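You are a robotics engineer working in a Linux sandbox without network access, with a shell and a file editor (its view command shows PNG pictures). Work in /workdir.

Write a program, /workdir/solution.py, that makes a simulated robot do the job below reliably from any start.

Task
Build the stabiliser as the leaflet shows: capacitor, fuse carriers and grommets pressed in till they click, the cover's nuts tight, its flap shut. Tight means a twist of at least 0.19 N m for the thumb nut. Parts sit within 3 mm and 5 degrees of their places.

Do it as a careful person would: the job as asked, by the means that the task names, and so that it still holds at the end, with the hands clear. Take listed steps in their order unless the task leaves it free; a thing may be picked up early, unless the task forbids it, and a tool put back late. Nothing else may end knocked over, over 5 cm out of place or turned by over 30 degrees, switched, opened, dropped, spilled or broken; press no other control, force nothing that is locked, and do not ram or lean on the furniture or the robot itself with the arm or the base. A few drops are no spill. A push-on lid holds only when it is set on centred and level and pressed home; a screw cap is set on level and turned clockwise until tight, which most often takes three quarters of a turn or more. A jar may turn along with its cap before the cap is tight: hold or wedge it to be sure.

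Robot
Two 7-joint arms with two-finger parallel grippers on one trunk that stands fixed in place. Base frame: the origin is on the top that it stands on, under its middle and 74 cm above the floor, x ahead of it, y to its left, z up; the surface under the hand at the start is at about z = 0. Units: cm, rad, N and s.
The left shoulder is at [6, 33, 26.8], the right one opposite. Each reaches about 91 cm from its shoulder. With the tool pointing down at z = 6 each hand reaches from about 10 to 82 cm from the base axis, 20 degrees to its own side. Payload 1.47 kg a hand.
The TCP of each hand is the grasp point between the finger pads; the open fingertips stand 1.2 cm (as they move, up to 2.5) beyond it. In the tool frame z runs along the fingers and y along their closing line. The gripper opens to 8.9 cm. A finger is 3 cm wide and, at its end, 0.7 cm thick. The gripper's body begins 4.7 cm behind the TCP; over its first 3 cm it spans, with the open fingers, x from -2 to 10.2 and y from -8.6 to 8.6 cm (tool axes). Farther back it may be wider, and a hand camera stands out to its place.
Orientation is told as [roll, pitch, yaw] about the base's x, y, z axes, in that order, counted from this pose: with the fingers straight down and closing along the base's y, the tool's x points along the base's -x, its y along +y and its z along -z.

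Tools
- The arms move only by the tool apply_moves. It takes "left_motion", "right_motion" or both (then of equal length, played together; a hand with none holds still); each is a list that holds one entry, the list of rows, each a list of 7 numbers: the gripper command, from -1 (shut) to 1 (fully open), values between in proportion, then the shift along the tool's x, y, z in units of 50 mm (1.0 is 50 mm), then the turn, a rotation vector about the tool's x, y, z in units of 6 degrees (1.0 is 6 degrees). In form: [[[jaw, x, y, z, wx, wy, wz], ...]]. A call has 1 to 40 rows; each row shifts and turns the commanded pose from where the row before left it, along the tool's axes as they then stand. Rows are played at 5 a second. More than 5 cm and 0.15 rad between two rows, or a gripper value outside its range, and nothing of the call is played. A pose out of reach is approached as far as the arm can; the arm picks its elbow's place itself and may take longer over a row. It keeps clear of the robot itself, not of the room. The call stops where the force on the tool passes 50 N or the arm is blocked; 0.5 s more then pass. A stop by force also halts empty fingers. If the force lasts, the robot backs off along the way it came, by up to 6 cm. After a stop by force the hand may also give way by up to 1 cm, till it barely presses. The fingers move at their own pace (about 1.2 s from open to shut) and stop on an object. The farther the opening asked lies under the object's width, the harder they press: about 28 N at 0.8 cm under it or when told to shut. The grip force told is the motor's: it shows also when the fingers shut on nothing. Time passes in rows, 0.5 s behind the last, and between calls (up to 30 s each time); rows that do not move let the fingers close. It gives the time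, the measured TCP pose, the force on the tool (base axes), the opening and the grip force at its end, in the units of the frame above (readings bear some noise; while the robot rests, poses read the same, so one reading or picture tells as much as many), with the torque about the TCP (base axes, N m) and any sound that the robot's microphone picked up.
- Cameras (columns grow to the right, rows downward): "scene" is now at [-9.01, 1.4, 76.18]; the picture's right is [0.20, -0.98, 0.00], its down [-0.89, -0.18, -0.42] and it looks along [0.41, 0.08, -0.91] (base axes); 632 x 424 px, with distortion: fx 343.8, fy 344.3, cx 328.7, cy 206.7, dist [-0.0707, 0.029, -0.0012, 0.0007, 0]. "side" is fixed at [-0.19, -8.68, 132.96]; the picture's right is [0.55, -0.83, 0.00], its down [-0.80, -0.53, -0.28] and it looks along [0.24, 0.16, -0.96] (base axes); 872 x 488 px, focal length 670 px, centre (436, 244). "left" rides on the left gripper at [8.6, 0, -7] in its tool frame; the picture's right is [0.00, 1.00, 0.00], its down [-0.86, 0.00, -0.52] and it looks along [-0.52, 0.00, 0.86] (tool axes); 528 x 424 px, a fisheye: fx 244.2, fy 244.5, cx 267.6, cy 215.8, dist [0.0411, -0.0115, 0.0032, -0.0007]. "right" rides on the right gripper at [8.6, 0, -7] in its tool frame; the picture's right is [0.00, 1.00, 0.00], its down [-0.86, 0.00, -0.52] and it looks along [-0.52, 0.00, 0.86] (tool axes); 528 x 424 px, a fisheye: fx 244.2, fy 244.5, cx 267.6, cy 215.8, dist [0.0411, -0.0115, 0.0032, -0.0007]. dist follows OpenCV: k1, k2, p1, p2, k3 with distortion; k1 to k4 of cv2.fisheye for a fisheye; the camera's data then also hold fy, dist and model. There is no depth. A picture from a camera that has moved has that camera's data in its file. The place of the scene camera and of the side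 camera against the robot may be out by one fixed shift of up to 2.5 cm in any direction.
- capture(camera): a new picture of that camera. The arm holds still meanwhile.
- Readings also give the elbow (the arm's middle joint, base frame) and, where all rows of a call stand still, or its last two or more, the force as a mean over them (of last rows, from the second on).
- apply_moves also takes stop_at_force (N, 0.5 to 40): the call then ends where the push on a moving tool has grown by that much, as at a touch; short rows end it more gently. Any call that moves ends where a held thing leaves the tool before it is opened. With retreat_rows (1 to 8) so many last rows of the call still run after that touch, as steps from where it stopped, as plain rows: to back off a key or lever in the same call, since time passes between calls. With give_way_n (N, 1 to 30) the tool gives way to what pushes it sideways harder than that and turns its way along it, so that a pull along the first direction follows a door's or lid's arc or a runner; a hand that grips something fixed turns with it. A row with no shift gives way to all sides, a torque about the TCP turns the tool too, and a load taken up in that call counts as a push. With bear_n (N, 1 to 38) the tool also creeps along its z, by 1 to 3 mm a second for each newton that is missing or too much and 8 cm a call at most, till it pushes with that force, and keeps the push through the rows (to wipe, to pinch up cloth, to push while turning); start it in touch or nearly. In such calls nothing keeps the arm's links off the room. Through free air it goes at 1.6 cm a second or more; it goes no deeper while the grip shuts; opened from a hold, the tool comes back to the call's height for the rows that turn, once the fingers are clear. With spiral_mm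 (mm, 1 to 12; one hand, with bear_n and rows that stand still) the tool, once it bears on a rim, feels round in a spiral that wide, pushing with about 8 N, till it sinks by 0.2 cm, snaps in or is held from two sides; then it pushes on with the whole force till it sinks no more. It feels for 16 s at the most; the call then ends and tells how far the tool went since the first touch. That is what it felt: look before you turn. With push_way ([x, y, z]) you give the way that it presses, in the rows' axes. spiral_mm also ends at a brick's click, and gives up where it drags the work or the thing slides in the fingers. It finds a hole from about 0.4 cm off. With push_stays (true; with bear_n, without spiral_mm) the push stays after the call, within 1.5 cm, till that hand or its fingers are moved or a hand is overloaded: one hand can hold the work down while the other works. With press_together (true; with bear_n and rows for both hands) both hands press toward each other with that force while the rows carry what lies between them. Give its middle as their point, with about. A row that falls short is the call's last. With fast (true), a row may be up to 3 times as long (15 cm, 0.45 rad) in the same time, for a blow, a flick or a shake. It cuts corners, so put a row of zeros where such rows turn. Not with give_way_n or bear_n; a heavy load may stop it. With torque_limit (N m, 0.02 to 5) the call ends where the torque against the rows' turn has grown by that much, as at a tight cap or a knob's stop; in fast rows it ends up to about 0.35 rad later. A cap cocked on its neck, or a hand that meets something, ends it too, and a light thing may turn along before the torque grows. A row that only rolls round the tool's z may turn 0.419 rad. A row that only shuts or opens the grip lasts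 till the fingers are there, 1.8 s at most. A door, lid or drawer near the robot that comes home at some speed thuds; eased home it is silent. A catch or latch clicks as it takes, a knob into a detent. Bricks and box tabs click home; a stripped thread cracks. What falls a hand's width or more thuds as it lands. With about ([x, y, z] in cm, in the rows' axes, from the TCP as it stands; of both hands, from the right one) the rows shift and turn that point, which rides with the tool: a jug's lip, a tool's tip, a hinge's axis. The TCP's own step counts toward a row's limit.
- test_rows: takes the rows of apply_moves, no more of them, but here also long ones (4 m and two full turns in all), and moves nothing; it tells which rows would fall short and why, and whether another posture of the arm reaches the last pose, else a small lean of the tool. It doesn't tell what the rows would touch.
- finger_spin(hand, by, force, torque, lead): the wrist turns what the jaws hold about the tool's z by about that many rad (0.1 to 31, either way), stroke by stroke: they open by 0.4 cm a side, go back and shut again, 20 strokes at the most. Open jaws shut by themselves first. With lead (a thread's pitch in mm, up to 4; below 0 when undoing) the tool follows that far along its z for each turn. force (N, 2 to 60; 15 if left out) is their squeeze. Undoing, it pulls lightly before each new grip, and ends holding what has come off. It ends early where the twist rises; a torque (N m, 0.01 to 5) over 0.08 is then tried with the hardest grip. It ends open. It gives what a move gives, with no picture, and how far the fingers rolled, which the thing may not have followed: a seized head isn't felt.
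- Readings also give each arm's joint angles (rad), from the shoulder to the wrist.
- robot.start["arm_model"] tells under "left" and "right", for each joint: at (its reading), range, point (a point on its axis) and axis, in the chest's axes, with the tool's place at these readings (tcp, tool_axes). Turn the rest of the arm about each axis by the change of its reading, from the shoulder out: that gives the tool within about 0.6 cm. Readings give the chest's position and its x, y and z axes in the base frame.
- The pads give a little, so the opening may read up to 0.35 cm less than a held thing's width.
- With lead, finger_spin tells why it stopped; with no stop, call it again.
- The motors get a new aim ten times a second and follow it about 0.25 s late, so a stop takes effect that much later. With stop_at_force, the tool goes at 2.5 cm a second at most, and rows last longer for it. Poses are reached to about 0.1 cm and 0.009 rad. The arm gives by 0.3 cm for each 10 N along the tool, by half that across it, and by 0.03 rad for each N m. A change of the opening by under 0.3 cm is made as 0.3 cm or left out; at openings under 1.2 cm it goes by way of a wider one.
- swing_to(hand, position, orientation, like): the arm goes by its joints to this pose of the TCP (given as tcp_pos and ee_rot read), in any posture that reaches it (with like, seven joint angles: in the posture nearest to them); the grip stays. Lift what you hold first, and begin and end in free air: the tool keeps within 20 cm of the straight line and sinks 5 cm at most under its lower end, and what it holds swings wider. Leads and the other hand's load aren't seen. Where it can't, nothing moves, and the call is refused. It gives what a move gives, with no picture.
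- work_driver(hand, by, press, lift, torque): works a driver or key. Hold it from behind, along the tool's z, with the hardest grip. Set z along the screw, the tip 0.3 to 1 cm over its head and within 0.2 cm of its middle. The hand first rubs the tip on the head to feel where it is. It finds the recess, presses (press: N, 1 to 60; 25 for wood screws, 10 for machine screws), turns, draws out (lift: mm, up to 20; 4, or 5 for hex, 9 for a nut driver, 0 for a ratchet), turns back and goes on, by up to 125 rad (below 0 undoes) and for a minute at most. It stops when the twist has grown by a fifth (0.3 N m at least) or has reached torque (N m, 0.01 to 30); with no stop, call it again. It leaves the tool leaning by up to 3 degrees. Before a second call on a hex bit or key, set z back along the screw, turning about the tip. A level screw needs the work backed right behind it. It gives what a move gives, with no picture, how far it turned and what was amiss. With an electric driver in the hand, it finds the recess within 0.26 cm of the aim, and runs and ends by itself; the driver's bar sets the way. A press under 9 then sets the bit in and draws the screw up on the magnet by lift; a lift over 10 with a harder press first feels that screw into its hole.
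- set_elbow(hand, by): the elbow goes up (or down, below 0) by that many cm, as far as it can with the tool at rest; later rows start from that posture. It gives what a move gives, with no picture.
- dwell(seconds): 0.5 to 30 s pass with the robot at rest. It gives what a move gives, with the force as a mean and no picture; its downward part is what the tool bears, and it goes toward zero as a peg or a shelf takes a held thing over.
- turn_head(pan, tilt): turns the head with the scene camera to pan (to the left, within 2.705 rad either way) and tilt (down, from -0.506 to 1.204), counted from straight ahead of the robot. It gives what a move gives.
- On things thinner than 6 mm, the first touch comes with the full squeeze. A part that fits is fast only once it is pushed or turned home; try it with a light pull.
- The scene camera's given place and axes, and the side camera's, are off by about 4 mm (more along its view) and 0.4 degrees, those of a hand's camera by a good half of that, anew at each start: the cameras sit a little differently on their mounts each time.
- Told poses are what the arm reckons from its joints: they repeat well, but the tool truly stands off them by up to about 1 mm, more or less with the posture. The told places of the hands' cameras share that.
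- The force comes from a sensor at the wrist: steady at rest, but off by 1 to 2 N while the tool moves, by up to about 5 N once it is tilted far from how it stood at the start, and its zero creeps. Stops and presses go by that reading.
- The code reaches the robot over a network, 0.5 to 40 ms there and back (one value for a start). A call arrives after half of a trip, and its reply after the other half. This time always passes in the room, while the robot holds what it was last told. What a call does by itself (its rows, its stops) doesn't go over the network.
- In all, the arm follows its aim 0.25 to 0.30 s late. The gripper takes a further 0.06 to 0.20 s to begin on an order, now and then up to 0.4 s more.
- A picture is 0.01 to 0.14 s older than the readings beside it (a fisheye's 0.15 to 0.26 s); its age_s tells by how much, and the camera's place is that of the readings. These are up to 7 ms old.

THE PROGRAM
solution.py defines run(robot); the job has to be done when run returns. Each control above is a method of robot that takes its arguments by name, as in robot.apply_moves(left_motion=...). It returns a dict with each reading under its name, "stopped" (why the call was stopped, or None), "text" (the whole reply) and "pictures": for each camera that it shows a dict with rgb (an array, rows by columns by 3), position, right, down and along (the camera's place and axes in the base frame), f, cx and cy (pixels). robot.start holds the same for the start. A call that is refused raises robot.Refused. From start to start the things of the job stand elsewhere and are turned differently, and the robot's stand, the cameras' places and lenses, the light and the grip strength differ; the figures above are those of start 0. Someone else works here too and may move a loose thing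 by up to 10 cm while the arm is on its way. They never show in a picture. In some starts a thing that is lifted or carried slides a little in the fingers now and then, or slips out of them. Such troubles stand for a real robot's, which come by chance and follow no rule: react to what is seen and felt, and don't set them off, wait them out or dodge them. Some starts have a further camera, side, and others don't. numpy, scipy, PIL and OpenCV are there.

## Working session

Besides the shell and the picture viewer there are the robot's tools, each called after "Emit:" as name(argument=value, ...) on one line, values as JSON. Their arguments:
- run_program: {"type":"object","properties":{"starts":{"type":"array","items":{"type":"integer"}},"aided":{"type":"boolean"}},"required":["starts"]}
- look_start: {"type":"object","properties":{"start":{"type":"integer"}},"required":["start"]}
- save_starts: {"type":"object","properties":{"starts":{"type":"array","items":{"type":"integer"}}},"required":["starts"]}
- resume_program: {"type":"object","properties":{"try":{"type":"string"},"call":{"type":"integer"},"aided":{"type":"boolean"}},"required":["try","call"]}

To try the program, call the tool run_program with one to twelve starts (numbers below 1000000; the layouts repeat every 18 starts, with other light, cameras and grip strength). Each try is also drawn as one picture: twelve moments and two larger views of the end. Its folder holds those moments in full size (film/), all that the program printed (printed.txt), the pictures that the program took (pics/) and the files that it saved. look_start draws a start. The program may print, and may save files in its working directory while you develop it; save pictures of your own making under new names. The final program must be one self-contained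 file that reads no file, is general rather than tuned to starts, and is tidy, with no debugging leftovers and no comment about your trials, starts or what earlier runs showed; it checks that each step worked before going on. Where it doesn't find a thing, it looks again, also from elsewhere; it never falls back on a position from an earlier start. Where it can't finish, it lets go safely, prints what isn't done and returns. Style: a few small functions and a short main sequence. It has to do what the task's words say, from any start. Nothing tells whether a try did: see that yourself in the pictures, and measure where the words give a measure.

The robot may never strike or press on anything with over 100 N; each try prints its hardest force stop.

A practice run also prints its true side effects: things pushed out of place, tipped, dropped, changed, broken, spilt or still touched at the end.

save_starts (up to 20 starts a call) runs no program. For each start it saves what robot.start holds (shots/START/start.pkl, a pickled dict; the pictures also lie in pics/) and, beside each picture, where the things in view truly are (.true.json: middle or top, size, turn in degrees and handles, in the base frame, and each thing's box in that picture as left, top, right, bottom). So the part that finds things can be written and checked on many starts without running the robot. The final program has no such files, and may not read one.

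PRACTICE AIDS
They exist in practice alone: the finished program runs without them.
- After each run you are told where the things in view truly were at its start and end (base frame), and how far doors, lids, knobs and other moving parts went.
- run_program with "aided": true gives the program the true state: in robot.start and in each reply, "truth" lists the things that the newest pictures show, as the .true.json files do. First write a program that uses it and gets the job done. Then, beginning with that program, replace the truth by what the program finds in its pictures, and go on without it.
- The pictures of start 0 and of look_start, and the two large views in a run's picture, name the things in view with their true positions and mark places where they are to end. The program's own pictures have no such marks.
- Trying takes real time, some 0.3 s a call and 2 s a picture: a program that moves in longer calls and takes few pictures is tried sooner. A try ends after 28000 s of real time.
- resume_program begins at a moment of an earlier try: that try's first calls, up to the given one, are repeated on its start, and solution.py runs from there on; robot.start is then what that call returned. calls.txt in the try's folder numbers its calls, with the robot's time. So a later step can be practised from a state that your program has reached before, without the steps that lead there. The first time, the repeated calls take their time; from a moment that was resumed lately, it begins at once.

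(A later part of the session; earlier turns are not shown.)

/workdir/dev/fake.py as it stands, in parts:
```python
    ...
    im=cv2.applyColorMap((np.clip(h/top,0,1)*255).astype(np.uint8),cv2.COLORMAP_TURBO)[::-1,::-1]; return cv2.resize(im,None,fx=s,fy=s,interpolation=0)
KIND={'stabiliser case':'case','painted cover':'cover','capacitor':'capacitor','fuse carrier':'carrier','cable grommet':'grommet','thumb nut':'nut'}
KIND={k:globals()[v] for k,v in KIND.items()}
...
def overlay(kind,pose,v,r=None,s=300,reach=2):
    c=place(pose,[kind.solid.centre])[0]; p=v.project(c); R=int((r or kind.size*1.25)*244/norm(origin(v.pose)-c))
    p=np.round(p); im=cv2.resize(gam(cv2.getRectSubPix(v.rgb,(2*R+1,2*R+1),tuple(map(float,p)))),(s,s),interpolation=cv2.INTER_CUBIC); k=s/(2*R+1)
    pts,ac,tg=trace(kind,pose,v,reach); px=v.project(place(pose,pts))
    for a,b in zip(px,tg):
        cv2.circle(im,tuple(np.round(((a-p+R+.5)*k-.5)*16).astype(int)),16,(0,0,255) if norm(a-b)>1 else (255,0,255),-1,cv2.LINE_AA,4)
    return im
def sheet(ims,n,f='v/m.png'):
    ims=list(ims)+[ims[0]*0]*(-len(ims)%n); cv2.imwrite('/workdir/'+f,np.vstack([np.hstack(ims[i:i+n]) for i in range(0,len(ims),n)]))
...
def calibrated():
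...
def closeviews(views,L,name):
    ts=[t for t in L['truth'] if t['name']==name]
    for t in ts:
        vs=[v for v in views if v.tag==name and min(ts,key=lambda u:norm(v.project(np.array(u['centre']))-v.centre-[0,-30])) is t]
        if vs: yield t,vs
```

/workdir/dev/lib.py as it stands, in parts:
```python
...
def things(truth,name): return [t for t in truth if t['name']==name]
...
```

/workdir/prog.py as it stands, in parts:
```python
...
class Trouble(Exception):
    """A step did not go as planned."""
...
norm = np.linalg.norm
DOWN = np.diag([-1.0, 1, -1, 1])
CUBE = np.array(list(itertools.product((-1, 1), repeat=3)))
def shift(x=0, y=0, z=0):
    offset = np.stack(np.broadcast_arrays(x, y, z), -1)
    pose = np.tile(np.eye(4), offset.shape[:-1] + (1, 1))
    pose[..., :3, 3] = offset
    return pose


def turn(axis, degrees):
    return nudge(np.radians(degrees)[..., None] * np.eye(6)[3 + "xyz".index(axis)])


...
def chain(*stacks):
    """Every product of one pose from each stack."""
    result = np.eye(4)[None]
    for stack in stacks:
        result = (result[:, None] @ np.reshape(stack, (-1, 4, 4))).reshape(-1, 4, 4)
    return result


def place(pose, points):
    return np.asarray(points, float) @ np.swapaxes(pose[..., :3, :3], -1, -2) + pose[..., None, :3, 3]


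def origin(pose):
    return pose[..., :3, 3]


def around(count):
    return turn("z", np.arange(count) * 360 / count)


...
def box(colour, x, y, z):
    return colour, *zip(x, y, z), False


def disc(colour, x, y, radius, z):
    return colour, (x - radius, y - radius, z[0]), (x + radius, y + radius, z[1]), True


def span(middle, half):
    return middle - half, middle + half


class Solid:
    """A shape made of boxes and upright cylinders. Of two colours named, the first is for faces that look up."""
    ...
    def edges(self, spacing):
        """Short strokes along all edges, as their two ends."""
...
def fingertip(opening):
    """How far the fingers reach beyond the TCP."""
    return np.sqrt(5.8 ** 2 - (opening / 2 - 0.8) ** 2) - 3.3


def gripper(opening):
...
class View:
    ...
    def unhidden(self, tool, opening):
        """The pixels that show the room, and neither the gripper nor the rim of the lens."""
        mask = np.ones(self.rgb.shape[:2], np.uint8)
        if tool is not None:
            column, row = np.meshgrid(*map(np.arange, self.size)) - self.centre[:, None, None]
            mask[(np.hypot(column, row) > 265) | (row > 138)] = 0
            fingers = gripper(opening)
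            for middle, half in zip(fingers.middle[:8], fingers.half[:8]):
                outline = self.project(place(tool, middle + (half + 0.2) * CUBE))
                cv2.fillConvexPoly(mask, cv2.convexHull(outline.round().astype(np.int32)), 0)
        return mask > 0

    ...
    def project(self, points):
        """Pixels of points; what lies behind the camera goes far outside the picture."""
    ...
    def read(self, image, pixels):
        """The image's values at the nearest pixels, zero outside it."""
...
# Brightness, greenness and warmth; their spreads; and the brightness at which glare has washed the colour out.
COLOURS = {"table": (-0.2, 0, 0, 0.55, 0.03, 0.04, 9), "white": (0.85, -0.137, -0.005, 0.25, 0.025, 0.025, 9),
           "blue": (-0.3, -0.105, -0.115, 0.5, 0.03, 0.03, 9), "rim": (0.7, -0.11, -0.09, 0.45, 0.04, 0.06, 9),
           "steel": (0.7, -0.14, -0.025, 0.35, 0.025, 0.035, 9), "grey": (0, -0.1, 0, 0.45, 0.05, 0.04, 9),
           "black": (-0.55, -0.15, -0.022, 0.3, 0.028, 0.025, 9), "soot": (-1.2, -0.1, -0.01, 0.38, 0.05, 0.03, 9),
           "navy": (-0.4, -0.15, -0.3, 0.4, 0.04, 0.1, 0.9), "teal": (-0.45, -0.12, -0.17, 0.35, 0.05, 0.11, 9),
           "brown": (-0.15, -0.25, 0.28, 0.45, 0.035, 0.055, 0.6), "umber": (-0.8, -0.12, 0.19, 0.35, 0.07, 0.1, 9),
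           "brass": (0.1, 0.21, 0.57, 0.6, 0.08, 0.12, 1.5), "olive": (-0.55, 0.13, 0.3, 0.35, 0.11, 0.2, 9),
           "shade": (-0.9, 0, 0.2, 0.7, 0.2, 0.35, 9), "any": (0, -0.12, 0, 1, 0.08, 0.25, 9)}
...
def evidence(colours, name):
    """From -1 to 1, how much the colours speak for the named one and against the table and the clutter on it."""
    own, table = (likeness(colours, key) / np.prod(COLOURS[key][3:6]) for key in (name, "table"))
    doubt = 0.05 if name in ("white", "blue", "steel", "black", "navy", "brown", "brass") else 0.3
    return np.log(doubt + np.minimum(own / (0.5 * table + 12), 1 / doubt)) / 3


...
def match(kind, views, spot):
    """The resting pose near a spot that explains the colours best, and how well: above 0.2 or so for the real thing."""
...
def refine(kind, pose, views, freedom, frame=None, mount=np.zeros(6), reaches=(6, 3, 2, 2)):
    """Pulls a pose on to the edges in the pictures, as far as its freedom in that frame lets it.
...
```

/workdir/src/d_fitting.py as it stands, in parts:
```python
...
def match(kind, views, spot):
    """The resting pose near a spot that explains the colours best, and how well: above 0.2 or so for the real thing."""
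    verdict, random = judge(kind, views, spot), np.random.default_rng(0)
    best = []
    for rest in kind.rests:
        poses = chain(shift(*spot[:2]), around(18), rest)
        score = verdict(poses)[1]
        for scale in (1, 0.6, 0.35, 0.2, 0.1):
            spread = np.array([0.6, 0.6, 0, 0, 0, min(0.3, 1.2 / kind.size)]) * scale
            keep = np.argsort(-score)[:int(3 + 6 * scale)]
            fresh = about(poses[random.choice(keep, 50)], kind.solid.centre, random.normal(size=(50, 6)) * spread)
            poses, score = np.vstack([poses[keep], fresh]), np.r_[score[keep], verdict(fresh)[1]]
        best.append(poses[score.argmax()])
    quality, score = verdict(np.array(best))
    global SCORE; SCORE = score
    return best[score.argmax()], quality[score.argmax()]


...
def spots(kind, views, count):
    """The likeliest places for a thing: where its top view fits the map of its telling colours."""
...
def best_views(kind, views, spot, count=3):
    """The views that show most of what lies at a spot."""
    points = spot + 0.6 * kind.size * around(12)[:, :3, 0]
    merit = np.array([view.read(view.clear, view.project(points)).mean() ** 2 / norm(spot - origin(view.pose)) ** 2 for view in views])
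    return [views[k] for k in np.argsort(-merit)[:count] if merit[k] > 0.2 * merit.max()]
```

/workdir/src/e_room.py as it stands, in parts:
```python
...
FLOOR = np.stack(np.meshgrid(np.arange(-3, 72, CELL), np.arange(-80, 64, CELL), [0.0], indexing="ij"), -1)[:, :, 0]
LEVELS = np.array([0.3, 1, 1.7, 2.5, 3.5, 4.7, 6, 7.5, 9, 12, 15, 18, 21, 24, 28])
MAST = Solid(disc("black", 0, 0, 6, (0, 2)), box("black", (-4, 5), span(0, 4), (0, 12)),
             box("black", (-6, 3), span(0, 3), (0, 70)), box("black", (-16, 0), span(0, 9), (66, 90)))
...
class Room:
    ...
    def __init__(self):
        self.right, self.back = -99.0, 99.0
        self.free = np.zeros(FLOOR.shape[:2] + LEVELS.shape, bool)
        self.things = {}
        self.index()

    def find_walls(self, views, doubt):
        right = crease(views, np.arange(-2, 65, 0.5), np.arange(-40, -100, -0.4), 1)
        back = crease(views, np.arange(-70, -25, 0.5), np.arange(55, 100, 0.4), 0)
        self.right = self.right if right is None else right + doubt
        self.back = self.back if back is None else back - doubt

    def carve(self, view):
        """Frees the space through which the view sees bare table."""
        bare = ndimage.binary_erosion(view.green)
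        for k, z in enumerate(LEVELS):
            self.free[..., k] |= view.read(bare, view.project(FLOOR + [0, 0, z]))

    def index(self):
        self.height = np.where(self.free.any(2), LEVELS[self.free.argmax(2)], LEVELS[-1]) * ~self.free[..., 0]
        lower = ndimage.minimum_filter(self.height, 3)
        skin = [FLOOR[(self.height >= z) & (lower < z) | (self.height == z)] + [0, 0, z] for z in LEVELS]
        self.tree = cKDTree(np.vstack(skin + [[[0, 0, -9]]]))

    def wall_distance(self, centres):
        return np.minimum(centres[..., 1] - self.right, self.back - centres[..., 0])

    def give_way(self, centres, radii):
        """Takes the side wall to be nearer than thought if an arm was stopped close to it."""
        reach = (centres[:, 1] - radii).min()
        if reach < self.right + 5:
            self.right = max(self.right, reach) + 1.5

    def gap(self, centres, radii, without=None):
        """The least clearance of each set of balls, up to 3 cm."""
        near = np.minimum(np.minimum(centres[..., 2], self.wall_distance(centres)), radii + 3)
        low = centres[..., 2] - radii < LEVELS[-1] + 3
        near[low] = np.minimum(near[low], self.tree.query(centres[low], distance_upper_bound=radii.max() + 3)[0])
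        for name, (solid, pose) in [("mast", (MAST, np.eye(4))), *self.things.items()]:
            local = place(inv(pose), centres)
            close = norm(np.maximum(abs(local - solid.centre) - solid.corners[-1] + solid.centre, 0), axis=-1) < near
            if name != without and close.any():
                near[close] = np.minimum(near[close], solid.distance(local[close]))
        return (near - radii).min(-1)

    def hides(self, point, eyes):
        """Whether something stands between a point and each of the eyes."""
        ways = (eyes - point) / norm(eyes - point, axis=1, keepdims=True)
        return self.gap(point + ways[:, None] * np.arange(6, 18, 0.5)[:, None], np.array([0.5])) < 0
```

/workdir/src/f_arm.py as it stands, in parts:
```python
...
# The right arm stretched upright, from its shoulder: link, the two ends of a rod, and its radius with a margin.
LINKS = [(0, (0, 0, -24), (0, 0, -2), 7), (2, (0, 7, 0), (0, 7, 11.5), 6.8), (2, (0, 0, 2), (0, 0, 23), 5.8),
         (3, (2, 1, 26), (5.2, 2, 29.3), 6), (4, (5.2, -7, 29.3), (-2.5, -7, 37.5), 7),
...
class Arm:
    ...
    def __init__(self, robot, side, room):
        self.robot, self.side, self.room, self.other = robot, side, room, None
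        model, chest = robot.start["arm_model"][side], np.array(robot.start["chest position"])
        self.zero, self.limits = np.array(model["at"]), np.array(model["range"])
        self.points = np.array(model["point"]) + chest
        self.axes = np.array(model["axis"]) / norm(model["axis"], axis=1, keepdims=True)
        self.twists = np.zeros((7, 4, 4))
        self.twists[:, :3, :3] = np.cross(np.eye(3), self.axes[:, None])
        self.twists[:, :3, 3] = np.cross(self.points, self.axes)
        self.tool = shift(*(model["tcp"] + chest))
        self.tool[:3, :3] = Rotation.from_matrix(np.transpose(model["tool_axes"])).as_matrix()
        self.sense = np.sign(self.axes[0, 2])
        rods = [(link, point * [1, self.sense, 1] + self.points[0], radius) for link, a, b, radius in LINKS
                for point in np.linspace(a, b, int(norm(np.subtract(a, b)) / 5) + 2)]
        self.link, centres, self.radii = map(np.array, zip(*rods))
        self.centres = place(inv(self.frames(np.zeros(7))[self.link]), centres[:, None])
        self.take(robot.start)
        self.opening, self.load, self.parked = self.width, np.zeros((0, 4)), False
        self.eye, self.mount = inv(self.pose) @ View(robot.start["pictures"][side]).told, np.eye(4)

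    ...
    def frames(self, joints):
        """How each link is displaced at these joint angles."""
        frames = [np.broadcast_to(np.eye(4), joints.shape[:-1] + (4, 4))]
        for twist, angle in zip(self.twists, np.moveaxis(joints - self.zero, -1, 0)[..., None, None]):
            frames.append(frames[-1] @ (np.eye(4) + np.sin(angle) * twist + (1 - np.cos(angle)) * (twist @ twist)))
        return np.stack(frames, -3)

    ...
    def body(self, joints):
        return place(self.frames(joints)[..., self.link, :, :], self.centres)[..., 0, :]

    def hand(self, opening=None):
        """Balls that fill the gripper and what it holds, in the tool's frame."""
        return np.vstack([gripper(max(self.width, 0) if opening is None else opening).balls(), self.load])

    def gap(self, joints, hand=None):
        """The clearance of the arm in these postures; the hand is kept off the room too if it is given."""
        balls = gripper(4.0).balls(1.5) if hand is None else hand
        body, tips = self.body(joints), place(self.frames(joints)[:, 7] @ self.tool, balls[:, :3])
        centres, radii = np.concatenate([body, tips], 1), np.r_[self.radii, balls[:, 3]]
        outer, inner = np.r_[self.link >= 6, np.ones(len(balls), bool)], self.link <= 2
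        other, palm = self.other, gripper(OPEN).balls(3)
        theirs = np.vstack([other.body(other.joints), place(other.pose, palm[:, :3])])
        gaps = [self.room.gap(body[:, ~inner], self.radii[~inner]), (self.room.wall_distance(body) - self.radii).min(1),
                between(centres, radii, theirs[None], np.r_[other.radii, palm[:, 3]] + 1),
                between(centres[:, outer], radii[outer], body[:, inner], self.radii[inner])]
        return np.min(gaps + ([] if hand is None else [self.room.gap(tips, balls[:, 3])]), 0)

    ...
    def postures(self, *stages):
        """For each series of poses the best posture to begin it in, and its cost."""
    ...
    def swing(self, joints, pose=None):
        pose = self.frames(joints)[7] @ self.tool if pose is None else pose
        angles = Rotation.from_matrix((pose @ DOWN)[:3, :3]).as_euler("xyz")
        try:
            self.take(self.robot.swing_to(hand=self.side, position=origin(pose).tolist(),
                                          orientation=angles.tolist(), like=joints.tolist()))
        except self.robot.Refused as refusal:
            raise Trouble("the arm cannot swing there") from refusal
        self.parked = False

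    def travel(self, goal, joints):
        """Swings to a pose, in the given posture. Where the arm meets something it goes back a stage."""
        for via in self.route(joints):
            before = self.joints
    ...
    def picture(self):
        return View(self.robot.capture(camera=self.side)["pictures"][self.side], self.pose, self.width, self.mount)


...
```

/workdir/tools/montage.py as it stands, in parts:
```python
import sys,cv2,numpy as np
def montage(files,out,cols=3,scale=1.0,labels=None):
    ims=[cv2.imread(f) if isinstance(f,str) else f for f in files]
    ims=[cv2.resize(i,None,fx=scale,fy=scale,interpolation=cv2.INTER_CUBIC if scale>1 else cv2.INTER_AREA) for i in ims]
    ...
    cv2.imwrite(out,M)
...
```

View /workdir/v/m.png

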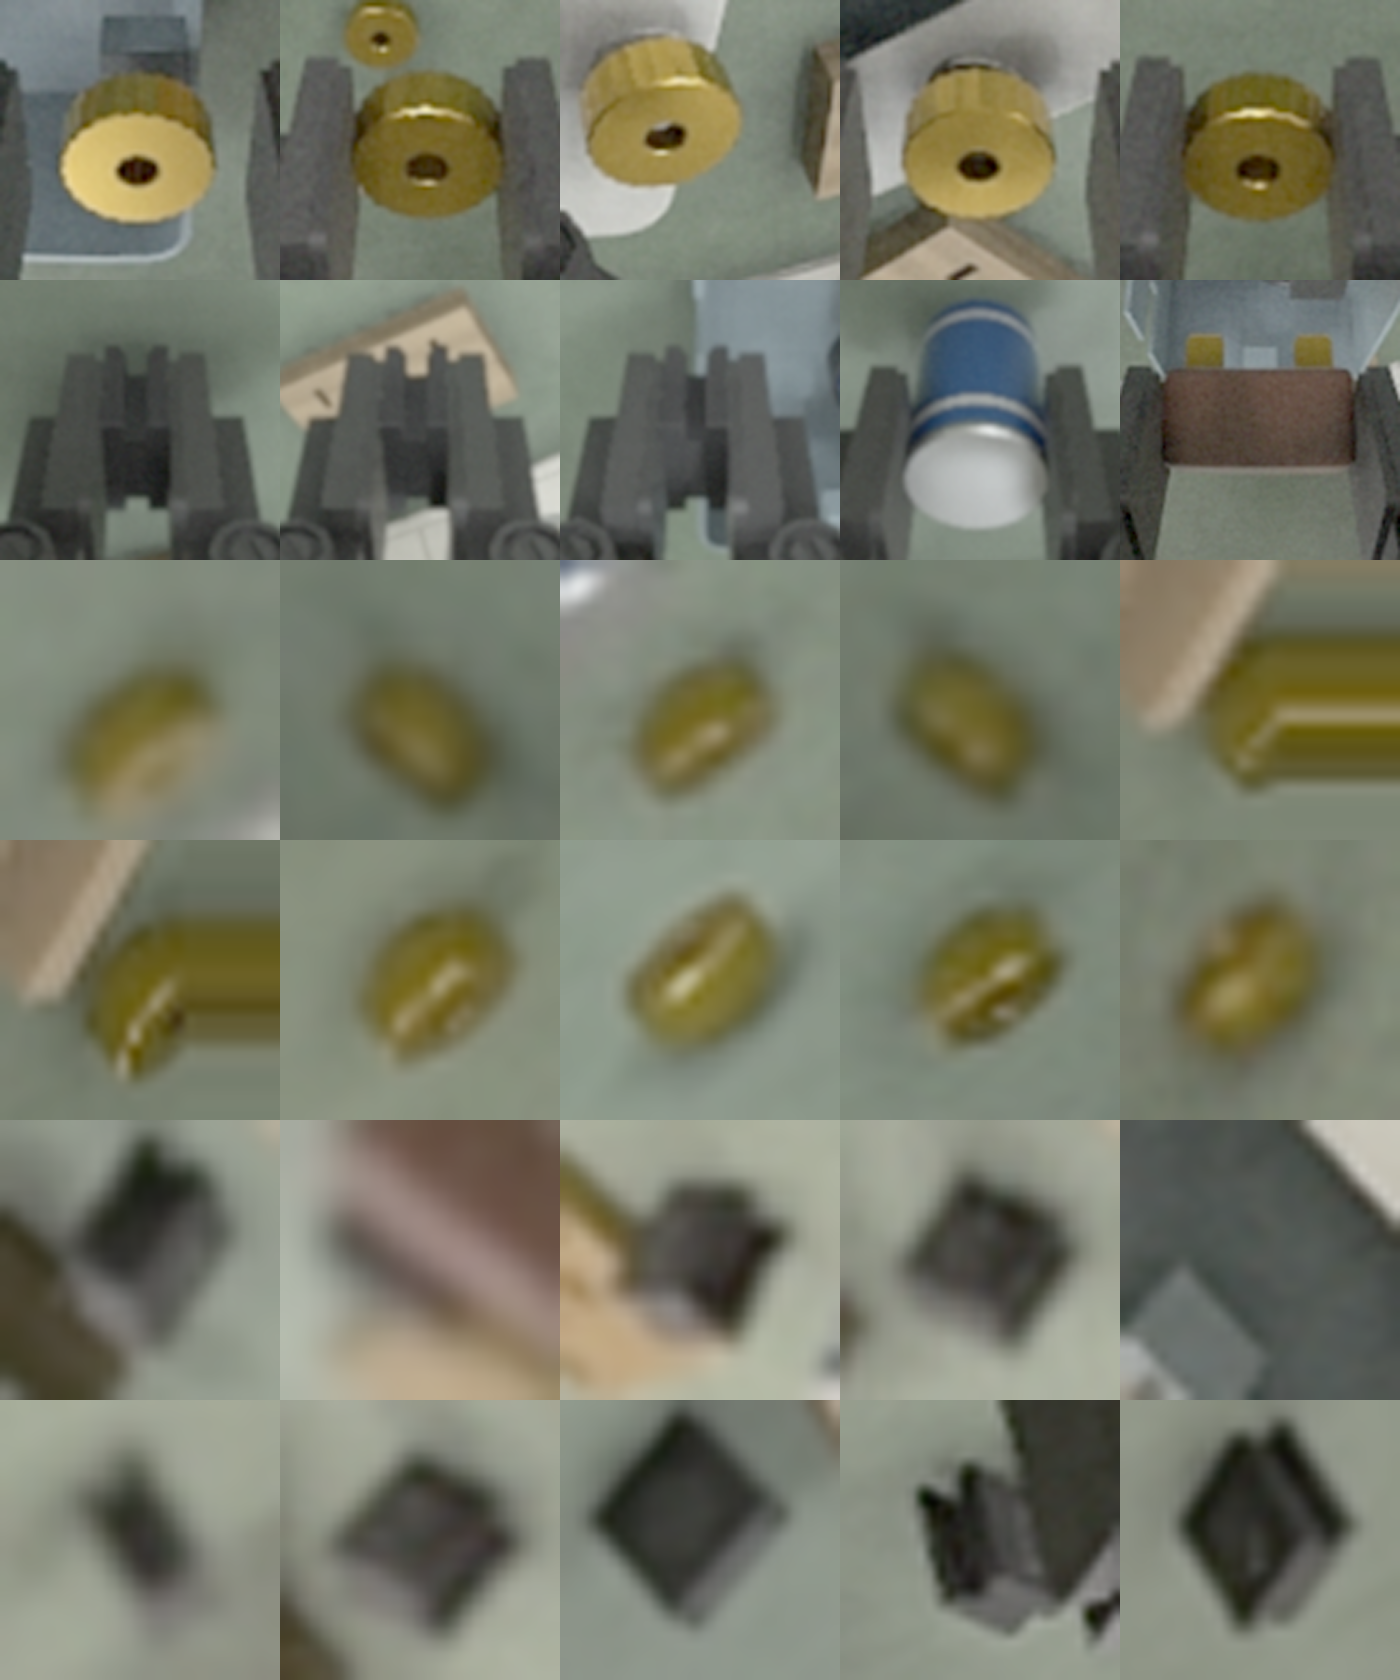

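```bash
cd /workdir
cat > src/b_parts.py <<'E'
# ---------------------------------------------------------------------------- the parts

FUSES, NOTCHES, STUDS = (-2.1, -6.1), (1.4, 6.02), (-9.57, 9.57)
WALLS = [((-10.7, 10.7), (4.8, 5)), ((-10.7, -10.5), (-5, 5)), ((10.5, 10.7), (-5, 5)),
         ((-10.7, 0.56), (-5, -4.8)), ((2.24, 5.18), (-5, -4.8)), ((6.86, 10.7), (-5, -4.8))]
CASE = Solid(box("blue", span(0, 10.7), span(0, 5), (0, 0.3)), box("blue", (0, 7), (-5, -4.8), (0, 3.6)),
             *[box("rim blue", x, y, (0, 6.6)) for x, y in WALLS],
             *[box("white shade", span(x, 1.2), span(0, 2.5), (0.3, 3.4)) for x in FUSES],
             *[box("shade", span(x, 0.175), span(y, 0.556), (3.4, 3.41)) for x in FUSES for y in (-1.4, 1.4)],
             *[box("blue", span(x, 0.9), span(0, 0.9), (0, 6.57)) for x in STUDS],
             *[disc("any", x, 0, 0.25, (6.57, 8.2)) for x in STUDS],
             box("any", span(2.3, 2.25), span(2.3, 1.1), (0.3, 4.95)), box("any", (0.8, 3.8), (0.1, 4.5), (1, 4.2)),
             disc("any", 6.8, 1.4, 1.65, (0.3, 2.27)))
OPEN_FLAP = [box("any", span(-4, 3.75), y, z) for y, z in (((3.1, 4.2), (0.8, 3)), ((3.9, 5), (3, 5.2)), ((4.6, 5.8), (5.2, 7.3)))]
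COVER = Solid(*[box("white shade", x, span(0, 5.2), (0.65, 0.8)) for x in ((-0.1, 10.95), (-10.95, -7.9))],
              *[box("white shade", (-7.9, -0.1), (3.32 * side, 5.2 * side), (0.65, 0.8)) for side in (-1, 1)],
              *[box("any", span(0, 10.95), (5.05 * side, 5.2 * side), (0, 0.65)) for side in (-1, 1)],
              *[box("any", (10.8 * side, 10.95 * side), span(0, 5.2), (0, 0.65)) for side in (-1, 1)],
              box("black soot", span(0.8, 0.55), span(0, 3), (3, 4.2)),
              *[box("any", span(0.8, 0.4), span(y, 0.4), (0.8, 3)) for y in (-2.5, 2.5)],
              *OPEN_FLAP, box("any", span(-4, 0.7), (5, 6.6), (4.8, 6.3)),
              *[disc("any", x, 0, 0.7, (0.8, 1.2)) for x in STUDS],
              *[box("shade", span(5 + 2.39 * i, 1), span(0.757 * (k - 4.5), 0.13), (0.8, 0.81)) for i in (-1, 0, 1) for k in range(10)])
CAPACITOR = Solid(disc("navy teal", 0, 0, 1.37, (0, 4.45)), disc("steel", 0, 0, 1.33, (4.45, 4.5)))
CARRIER = Solid(box("brown umber", span(0, 0.97), span(0, 2.27), (1.13, 3.47)),
                *[box("brass olive", span(0, 0.1), span(y, 0.5), (0, 1.13)) for y in (-1.4, 1.4)])
GROMMET = Solid(*[box("black soot", span(0, 1.2), (0.2 * side, 0.63 * side), (0, 2.4)) for side in (-1, 1)],
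                box("soot", span(0, 0.82), span(0, 0.2), (0.38, 2.38)), box("black soot", span(0, 0.82), span(0, 0.2), (2.38, 2.4)))
NUT = Solid(disc("brass olive", 0, 0, 1.24, (0.4, 1.4)), disc("brass olive", 0, 0, 0.65, (0, 0.4)), disc("shade", 0, 0, 0.33, (-0.01, 1.41)))


def grips(width, *ways, across=0):
    """Ways to hold a part, as its width and the tool's pose on it. Each way names the tool's lean and where the fingertips are."""
    return [(width, turn("z", across) @ shift(x, 0, z) @ turn("y", lean) @ DOWN @ turn("z", roll) @ shift(z=-fingertip(width)))
            for lean, x, z in ways for roll in (0, 180)]


class Kind:
    """A kind of thing: its shape, its telling colours with their heights, and how it may lie and be held."""

    def __init__(self, name, solid, signs, lying=(), symmetry=1, holds=()):
        self.name, self.solid, self.signs, self.turns, self.holds = name, solid, signs, around(symmetry), holds
        self.size = norm(solid.corners[0] - solid.centre)
        self.rough = Solid(*[piece for piece, half in zip(solid.pieces, np.sort(solid.half)) if half[1] * half[2] > 0.004 * self.size ** 2])
        self.strokes = solid.edges(0.1 * self.size ** 0.6)
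        centred = np.array([np.eye(4)] + [turn(*way) for way in lying]) @ shift(*-solid.centre)
        self.rests = shift(z=-place(centred, solid.corners)[..., 2].min(1)) @ centred

    def joined(self, part, seat):
        """This kind with a part in it."""
        pieces = [(colour if part is cover else "any", low + origin(seat), high + origin(seat), is_round)
                  for colour, low, high, is_round in part.solid.pieces]
        return Kind(self.name, Solid(*self.solid.pieces, *pieces), [("white", 6.8)] if part is cover else self.signs)


class Thing:
    def __init__(self, kind, pose):
        self.kind, self.pose = kind, pose

    @property
    def centre(self):
        return place(self.pose, [self.kind.solid.centre])[0]


case = Kind("case", CASE, [("blue", 3)])
cover = Kind("cover", COVER, [("white", 1.5)], holds=grips(1.08, (0, 0, 2.6), (20, 0, 2.5), (-20, 0, 2.5), across=90))
cover.holds = [(width, shift(0.8) @ tool) for width, tool in cover.holds]
capacitor = Kind("capacitor", CAPACITOR, [("steel", 4.5), ("navy", 2.2)], [("y", 90), ("y", 180)], 24,
                 grips(2.76, (0, 0, 2.8), (20, 0, 2.8), (45, 0, 2.6), (90, -0.9, 2.25), (135, 0, 1.9)))
carrier = Kind("fuse carrier", CARRIER, [("brown", 1.6)], [("y", 90), ("y", 180), ("x", 90)], 2,
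               grips(4.6, (0, 0, 1.5), (20, 0, 1.9), (35, 0.4, 2.1), (45, 0.25, 2.35), (90, -0.7, 2.3), (70, -0.2, 2.3), (110, -0.2, 2.3),
                     (135, 0.25, 2.25), (180, 0, 3.1)) + grips(2, (0, 0, 1.5), (45, 0.3, 2.3), (135, 0.3, 2.25), across=90))
grommet = Kind("grommet", GROMMET, [("black", 1.4)], [("y", 90), ("y", 180), ("x", 90)], 2,
               grips(1.27, (0, 0, 0.7), (20, 0, 0.9), (45, 0.1, 1.3), (135, 0.1, 1.1), (90, -0.6, 1.2), (180, 0, 1.7))
               + grips(2.4, (0, 0, 0.7), (25, 0, 0.9), (45, 0.6, 1.3), across=90))
nut = Kind("thumb nut", NUT, [("brass", 1.1)], [("y", 90), ("y", 180)], 24, grips(2.48, (0, 0, 0.3), (20, 0.3, 0.7)))
E
python - <<'E'
s=open('/workdir/src/c_pictures.py').read()
s=s.replace('np.minimum(own / (0.5 * table + 12), 1 / doubt)','np.minimum(own / (table + 12), 15)').replace('"table": (-0.2, 0, 0, 0.55, 0.03, 0.04, 9)','"table": (-0.2, 0, 0, 0.55, 0.035, 0.04, 9)')
s=s.replace('"brass": (0.1, 0.21, 0.57, 0.6, 0.08, 0.12, 1.5)','"brass": (0.15, 0.2, 0.56, 0.65, 0.085, 0.13, 1.35)')
s=s.replace('(half + 0.2) * CUBE','(half + [0.15, 0.03, 0.1]) * CUBE')
open('/workdir/src/c_pictures.py','w').write(s)
E
cat > /tmp/a.py <<'E'
from fake import *
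import prog
FLAT=np.array([1,1,.01,.001,.001,.3])
ims=[]; D=list(calibrated())
for name in sys.argv[1:]:
  kind=KIND[name]; E=[];Q=[]
  for d,views,L in D:
    for t,vs in closeviews(views,L,name):
        if len(vs)<2 or (t['tilt'] not in(0,90,180)) or (kind is cover and t['tilt']): continue
        if kind is nut and any(norm(np.subtract(u['centre'],t['centre'])[:2])<8 for u in L['truth'] if u['name']=='painted cover'): continue
        sp=np.array(t['centre'])+[.4,-.3,0]; cs=[]
        pose,q=match(kind,vs,sp)
        p2,share,_=refine(kind,pose,vs,FLAT); Q.append((q,share,np.degrees(np.arccos(p2[2,2]))-t['tilt']))
        if abs(Q[-1][2])>30: print('   wrong',d,prog.SCORE)
        E.append(np.sort(prog.SCORE)[-1]/np.sort(prog.SCORE)[-2])
  Q=np.array(Q); print(name,len(E),'margin',np.percentile(E,[0,10,50]),'q',np.percentile(Q[:,0],[0,10,50]),'share',np.percentile(Q[:,1],[0,10,50]),'wrong rest',(abs(Q[:,2])>30).sum())
E
tools/py /tmp/a.py 'fuse carrier' capacitor 'cable grommet' 'thumb nut'
```

```text
fuse carrier 24 margin [1.19 1.28 1.38] q [0.47 0.66 0.73] share [0.37 0.52 0.61] wrong rest 0
capacitor 13 margin [2.03 2.07 2.41] q [0.69 0.71 0.74] share [0.49 0.52 0.76] wrong rest 0
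   wrong 012_start21 [149.1  149.57 148.7   86.77]
   wrong 012_start23 [113.9  114.28 113.96  74.19]
   wrong 012_start23 [139.44 138.5  140.08  97.19]
   wrong 013_start18 [134.16 134.44 133.79  78.76]
   wrong 013_start20 [134.88 137.95 138.62  69.55]
   wrong 013_start20 [158.68 158.7  156.98 101.83]
   wrong 013_start26 [144.44 144.46 143.89 100.54]
   wrong 013_start27 [154.45 154.44 154.73 100.45]
   wrong 013_start28 [126.21 127.63 126.88  70.97]
   wrong 013_start30 [139.86 140.95 139.43  70.18]
   wrong 013_start30 [131.05 131.93 132.21  72.7 ]
   wrong 013_start32 [135.06 134.7  135.25  79.39]
cable grommet 24 margin [1. 1. 1.] q [0.49 0.64 0.68] share [0.31 0.54 0.7 ] wrong rest 12
   wrong 013_start24 [103.63  78.69 114.6 ]
   wrong 013_start24 [105.78  77.01 117.2 ]
   wrong 013_start32 [94.2  61.32 95.78]
   wrong 013_start33 [110.42  70.2  112.63]
thumb nut 21 margin [1.   1.02 1.12] q [0.23 0.42 0.52] share [0.38 0.5  0.7 ] wrong rest 4
```

```bash
cd /workdir && python - <<'E'
s=open('src/d_fitting.py').read()
s=s.replace('''    global SCORE; SCORE = score
''','''    score[0] *= 1.15
''')
open('src/d_fitting.py','w').write(s)

s=open('src/e_room.py').read()
s=s.replace('''        self.free = np.zeros(FLOOR.shape[:2] + LEVELS.shape, bool)
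        self.things = {}
        self.index()
''','''        self.fixtures, self.unit, self.things = [MAST], None, []
        self.forget()

    def forget(self):
        self.views, self.free = [], np.zeros(FLOOR.shape[:2] + LEVELS.shape, bool)
        self.index()
''')
s=s.replace('''        for k, z in enumerate(LEVELS):
            self.free[..., k] |= view.read(bare, view.project(FLOOR + [0, 0, z]))

    def index(self):
        self.height = np.where(self.free.any(2), LEVELS[self.free.argmax(2)], LEVELS[-1]) * ~self.free[..., 0]
''','''        for k, z in enumerate(LEVELS):
            self.free[..., k] |= view.read(bare, view.project(FLOOR + [0, 0, z]))
        self.index()

    def clear(self, solid, pose, margin):
        """Takes a thing of known shape out of the height map."""
        near = norm(FLOOR - place(pose, [solid.centre]) * [1, 1, 0], axis=-1) < norm(solid.corners[0] - solid.centre) + margin
        heights = np.arange(0.5, min(place(pose, solid.corners)[:, 2].max(), 13), 0.5)
        columns = FLOOR[near][:, None] + np.outer(heights, [0, 0, 1])
        near[near] = solid.distance(place(inv(pose), columns)).min(1) < margin
        self.free[near] = True
        self.index()

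    def index(self):
        self.height = np.where(self.free.any(2), LEVELS[self.free.argmax(2)], LEVELS[-1]) * ~self.free[..., 0]
''')
s=s.replace('def gap(self, centres, radii, without=None):','def gap(self, centres, radii):')
s=s.replace('''        for name, (solid, pose) in [("mast", (MAST, np.eye(4))), *self.things.items()]:''','''        for solid, pose in [(solid, np.eye(4)) for solid in self.fixtures] + [(thing.kind.solid, thing.pose) for thing in self.things]:''').replace('if name != without and close.any():','if close.any():')
open('src/e_room.py','w').write(s)

s=open('src/f_arm.py').read()
s=s.replace('LINKS = [(0, (0, 0, -24), (0, 0, -2), 7), ','LINKS = [(0, (0, 0, -10), (0, 0, -2), 7), ')
s=s.replace('''        self.opening, self.load, self.parked = self.width, np.zeros((0, 4)), False
''','''        self.opening, self.held, self.home = self.width, None, self.joints
        room.fixtures.append(Solid(disc("white", *self.points[0, :2], 6.5, (0, 1.5)), disc("white", *self.points[0, :2], 5.2, (0, 20))))
''')
s=s.replace('''    def hand(self, opening=None):
        """Balls that fill the gripper and what it holds, in the tool's frame."""
        return np.vstack([gripper(max(self.width, 0) if opening is None else opening).balls(), self.load])
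''','''    def hand(self):
        """Balls that fill the gripper and what it holds, in the tool's frame."""
        balls = gripper(max(self.width, 0)).balls()
        if self.held:
            load = self.held.kind.rough.balls(0.5)
            balls = np.vstack([balls, np.c_[place(self.held.pose, load[:, :3]), load[:, 3]]])
        return balls
''')
s=s.replace('''        """The clearance of the arm in these postures; the hand is kept off the room too if it is given."""''','''        """The clearance of the arm in these postures: as things stand if the hand is given, else with the other arm at home."""''')
s=s.replace('''        theirs = np.vstack([other.body(other.joints), place(other.pose, palm[:, :3])])
''','''        posture = other.home if hand is None else other.joints
        theirs = np.vstack([other.body(posture), place(other.frames(posture)[7] @ other.tool, palm[:, :3])])
''')
s=s.replace('''        self.parked = False

    def travel(self, goal, joints):
        """Swings to a pose, in the given posture. Where the arm meets something it goes back a stage."""
        for via''','''
    def park(self):
        if abs(self.joints - self.home).max() > 0.25:
            self.travel(None, self.home)

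    def travel(self, goal, joints):
        """Swings to a pose, in the given posture. Where the arm meets something it goes back a stage."""
        if joints is not self.home:
            self.other.park()
        for via''')
open('src/f_arm.py','w').write(s)
E
cat > src/g_look.py <<'E'
# ---------------------------------------------------------------------------- looking and finding

SURVEY = {"left": [(28, 10), (40, 34), (22, 28), (12, 10), (42, 8)],
          "right": [(28, -12), (44, -20), (46, -44), (28, -42), (12, -16)]}
# How far a fit may shift and turn things, and a camera on its mount.
FLAT = np.array([1, 1, 0.002, 0.0002, 0.0002, 0.3])
LOOSE = np.array([1, 1, 0.7, 0.1, 0.1, 0.3])
MOUNT = np.array([0.2, 0.2, 0.3, 0.004, 0.004, 0.004])


def cheapest(arms, goals, extra=0.0, tries=6):
    """Takes one of the arms to the most convenient of the goals. Returns that arm."""
    plans = []
    for arm in arms:
        hand = arm.hand()
        free = np.flatnonzero(arm.room.gap(place(goals, hand[:, :3]), hand[:, 3]) > 1.5)
        if len(free):
            joints, cost = arm.postures(goals[free])
            cost += np.broadcast_to(extra, len(goals))[free] + 1.5 * (abs(arm.other.joints - arm.other.home).max() > 0.25)
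            plans += [(cost[k], arm, goals[free[k]], joints[k]) for k in np.argsort(cost)[:tries] if np.isfinite(cost[k])]
    for _, arm, goal, joints in sorted(plans, key=lambda plan: plan[0]):
        try:
            arm.travel(goal, joints)
            return arm
        except Trouble:
            continue
    raise Trouble("no arm can get there")


def look(arms, point, distances=(19, 25, 32), pitches=(0, 15, 31, 45), apart=()):
    """Takes a picture of a point, from a side that is in plain sight and unlike those of the views in apart."""
    room, goals, extra = arms[0].room, [], []
    for distance in distances:
        turned = chain(around(12), turn("y", np.array(pitches)), DOWN)
        sight = (turned @ arms[0].eye @ turn("x", 8))[:, :3, 2]
        eyes = point - distance * sight
        goals.append(shift(*(eyes - origin(turned @ arms[0].eye)).T) @ turned)
        cost = 0.12 * distance + 3 * room.hides(point, eyes)
        for view in apart:
            swing = np.arccos(np.clip(sight @ (point - origin(view.pose)) / norm(point - origin(view.pose)), -1, 1))
            roll = np.arccos(np.clip(turned[:, :3, 1] @ view.tool[:3, 1], -1, 1))
            cost = cost + 4 * np.maximum(0, 0.7 - swing) + 2 * np.maximum(0, 1.5 - roll)
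        extra.append(cost)
    view = cheapest(arms, np.vstack(goals), np.concatenate(extra)).picture()
    room.carve(view)
    return view


def candidates(room, kind, views, count=4):
    """Things of a kind that the views show, the surest first."""
    for spot in spots(kind, views, count):
        pose, quality = match(kind, best_views(kind, views, spot), spot)
        thing = Thing(kind, pose)
        if quality > 0.15 and all(other.kind.solid.distance(place(inv(other.pose), [thing.centre]))[0] > 0.3 for other in room.things if kind.size < 5):
            yield thing


def settle(thing, views):
    """Fits a thing closely: flat on the table unless it clearly lies on something."""
    flat, share, _ = refine(thing.kind, thing.pose, views, FLAT)
    raised, better, _ = refine(thing.kind, lifted(thing.kind, thing.pose, views), views, LOOSE)
    off = abs(place(raised, thing.kind.solid.corners) - place(flat, thing.kind.solid.corners))[:, 2].max()
    thing.pose = raised if off > 0.35 and better > share + 0.08 or thing.kind is cover else flat
    print("settle", thing.kind.name, thing.centre, f"share {share:.2f} {better:.2f} off {off:.2f}", "raised" if thing.pose is raised else "")


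def survey(arms):
    """Maps the table from above with both hand cameras, and finds the case and the cover on it."""
    room = arms[0].room
    old, views = room.free.copy(), []
    for arm in arms:
        for x, y in SURVEY[arm.side]:
            try:
                views.append(look([arm], np.array([x, max(y, room.right + 12), 0]), (29, 35, 44), (23, 38)))
            except Trouble:
                continue
        room.find_walls(views, 0.5)
    room.redraw(views)
    kinds = [thing.kind for thing in room.things] or [case, cover]
    room.things = [next(candidates(room, kind, views, 2), None) for kind in kinds]
    for kind, thing in zip(kinds, room.things):
        if thing is None:
            raise Trouble(f"the {kind.name} is nowhere to be seen")
        settle(thing, best_views(kind, views, thing.centre))
        room.clear(kind.solid, thing.pose, 1.3)
E
echo
```

```text
(no output)
```

```bash
cd /workdir && grep -i -A1 -E "spin|finger" runs/009_start7/printed.txt | cut -c1-420 | head -30; grep -i -E "spin|finger" runs/007_start7/printed.txt | cut -c1-420 | head; sed -n '/flap/,$p' runs/010_start7/solution.py | head -40; tail -25 runs/010_start7/printed.txt | cut -c1-260
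```

```text
t=147.6 p=[33.28, 9.8, 10.11] rot=[0.016, 0.0, 0.817] F=[0.2, 0.7, -0.3] T=[-0.1, 0.02, 0.01] w=3.79 gf=0.0 stopped=None ['fingers rolled: 19.373', 'strokes: 7']
   TRUE [([33.3, 9.8, 7.9], -12.0, 0, [7.2, 8.6], None), ([47.2, -15.2, 0.7], 37.0, 0, [0.0, 1.4], None)]
--
t=179.5 p=[29.16, -9.01, 10.66] rot=[-0.002, -0.002, 1.359] F=[-0.2, 0.4, -0.1] T=[-0.08, -0.02, 0.01] w=0.0 gf=22.5 stopped=the jaws are shut, and hold nothing ['fingers rolled: 0.0', 'strokes: 0', 'stopped: the jaws are shut, and hold nothing']
   TRUE [([33.3, 9.8, 7.9], -12.0, 0, [7.2, 8.6], None), ([45.5, -12.4, 0.7], 33.0, 180, [0.0, 1.4], None)]
t=120.7 p=[29.1, -8.93, 10.11] rot=[0.002, 0.002, 2.915] F=[0.0, 0.3, -0.2] T=[-0.05, 0.0, 0.01] w=3.79 gf=0.0 stopped=None ['fingers rolled: 12.008', 'strokes: 5']
t=171.4 p=[29.09, -8.9, 9.93] rot=[0.009, -0.004, -2.817] F=[0.1, 0.4, -0.1] T=[-0.06, 0.02, 0.01] w=3.79 gf=0.1 stopped=None ['fingers rolled: 12.008', 'strokes: 6']
t=213.7 p=[29.11, -8.91, 9.62] rot=[0.004, 0.009, 0.885] F=[-0.1, 0.6, -0.1] T=[-0.1, -0.01, 0.0] w=3.79 gf=0.1 stopped=None ['fingers rolled: 12.008', 'strokes: 5']
        R.go(at(t),step=.3,stop_at_force=10);R.snap();show(R,'fuse flap')
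    R.go(R.p+[0,0,8]);R.snap();show(R,'fuse flap')
go right [29.21 -8.87 11.11] {} t=290.6 p=[29.23, -8.88, 11.11] rot=[0.0, -0.002, 1.267] F=[-0.5, 0.3, 0.2] T=[-0.04, -0.05, 0.0] w=0.0 gf=22.7 stopped=None []
   TRUE [([33.3, 9.8, 7.9], -12.0, 0, [7.2, 8.6], None), ([29.1, -8.9, 8.0], -36.0, 0, [7.3, 8.7], None)]
   TRUE [([31.2, 0.4, 4.1], -103.0, 0, [0.0, 8.2], None)]
go right [29.21 -8.87 11.11] {} t=292.4 p=[29.22, -8.87, 11.11] rot=[0.0, -0.002, 1.185] F=[-0.2, 0.3, 0.2] T=[-0.03, -0.03, 0.01] w=0.0 gf=22.9 stopped=None []
   TRUE [([33.3, 9.8, 7.9], -12.0, 0, [7.2, 8.6], None), ([29.1, -8.9, 8.0], -36.0, 0, [7.3, 8.7], None)]
   TRUE [([31.2, 0.4, 4.1], -103.0, 0, [0.0, 8.2], None)]
go right [29.21 -8.87 11.11] {} t=294.2 p=[29.12, -8.9, 11.13] rot=[0.0, -0.002, 1.092] F=[0.2, 0.2, 0.0] T=[-0.04, 0.05, 0.01] w=0.0 gf=22.9 stopped=None []
   TRUE [([33.3, 9.8, 7.9], -12.0, 0, [7.2, 8.6], None), ([29.1, -8.9, 8.0], -36.0, 0, [7.3, 8.7], None)]
   TRUE [([31.2, 0.4, 4.1], -103.0, 0, [0.0, 8.2], None)]
go right [29.21 -8.87 11.11] {} t=296.1 p=[29.13, -8.9, 11.13] rot=[0.0, -0.002, 1.092] F=[-0.1, 0.1, -0.1] T=[-0.01, -0.01, 0.0] w=4.0 gf=0.1 stopped=None []
swing right [35.62  5.92 18.  ] t=306.2 p=[35.62, 5.91, 17.98] rot=[0.0, 0.002, -0.216] F=[-0.3, 0.6, -0.2] T=[-0.09, -0.06, 0.0] w=0.0 gf=22.8 stopped=None [] [0.857, 0.115, 0.066, 2.047, -0.009, 0.981, -2.0]
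go right [34.21  6.23 13.03] {'stop_at_force': 10} t=310.1 p=[34.25, 6.22, 13.0] rot=[0.0, 0.002, -0.216] F=[0.1, 0.5, 0.1] T=[-0.08, 0.03, 0.01] w=0.0 gf=22.9 stopped=None []
   TRUE [([32.7, 4.2, 9.5], None, None, None, 42.9)]
go right [33.38  6.41 12.1 ] {'stop_at_force': 10} t=311.7 p=[33.38, 6.45, 12.08] rot=[0.0, 0.002, -0.216] F=[-0.2, 0.2, 0.2] T=[-0.03, -0.04, 0.01] w=0.0 gf=22.5 stopped=None []
   TRUE [([32.4, 4.2, 9.1], None, None, None, 34.9)]
go right [32.81  6.53 10.99] {'stop_at_force': 10} t=313.2 p=[32.82, 6.52, 11.01] rot=[0.0, 0.002, -0.216] F=[-0.1, 0.5, 0.0] T=[-0.08, -0.02, 0.01] w=0.0 gf=22.4 stopped=None []
   TRUE [([31.9, 4.3, 8.2], None, None, None, 20.8)]
go right [32.6   6.58 10.18] {'stop_at_force': 10} t=314.4 p=[32.59, 6.55, 10.14] rot=[-0.002, 0.002, -0.216] F=[0.2, 0.5, -0.2] T=[-0.07, 0.02, 0.01] w=0.0 gf=22.8 stopped=None []
   TRUE [([31.7, 4.4, 7.6], None, None, None, 10.8)]
go right [32.53  6.59  9.35] {'stop_at_force': 10} t=315.6 p=[32.53, 6.56, 9.34] rot=[-0.002, 0.002, -0.216] F=[0.0, 0.4, 0.4] T=[-0.06, 0.0, -0.01] w=0.0 gf=22.7 stopped=None ['heard: click']
   TRUE [([31.6, 4.4, 6.9], None, None, None, -0.0)]
go right [32.6   6.58  8.52] {'stop_at_force': 10} t=316.9 p=[32.58, 6.62, 9.19] rot=[0.0, 0.002, -0.218] F=[-0.1, 0.4, 0.5] T=[-0.04, -0.03, 0.0] w=0.0 gf=22.1 stopped=stopped in row 3 (right hand): the force on the tool changed by as much as was asked; the  
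   TRUE [([31.7, 4.4, 6.9], None, None, None, -0.0)]
go right [32.58  6.62 17.19] {} t=318.1 p=[32.53, 6.59, 17.18] rot=[0.002, 0.0, -0.218] F=[0.1, 0.4, -0.4] T=[-0.06, 0.03, 0.0] w=0.0 gf=23.2 stopped=None []
   TRUE [([31.7, 4.4, 6.9], None, None, None, -0.0)]
```

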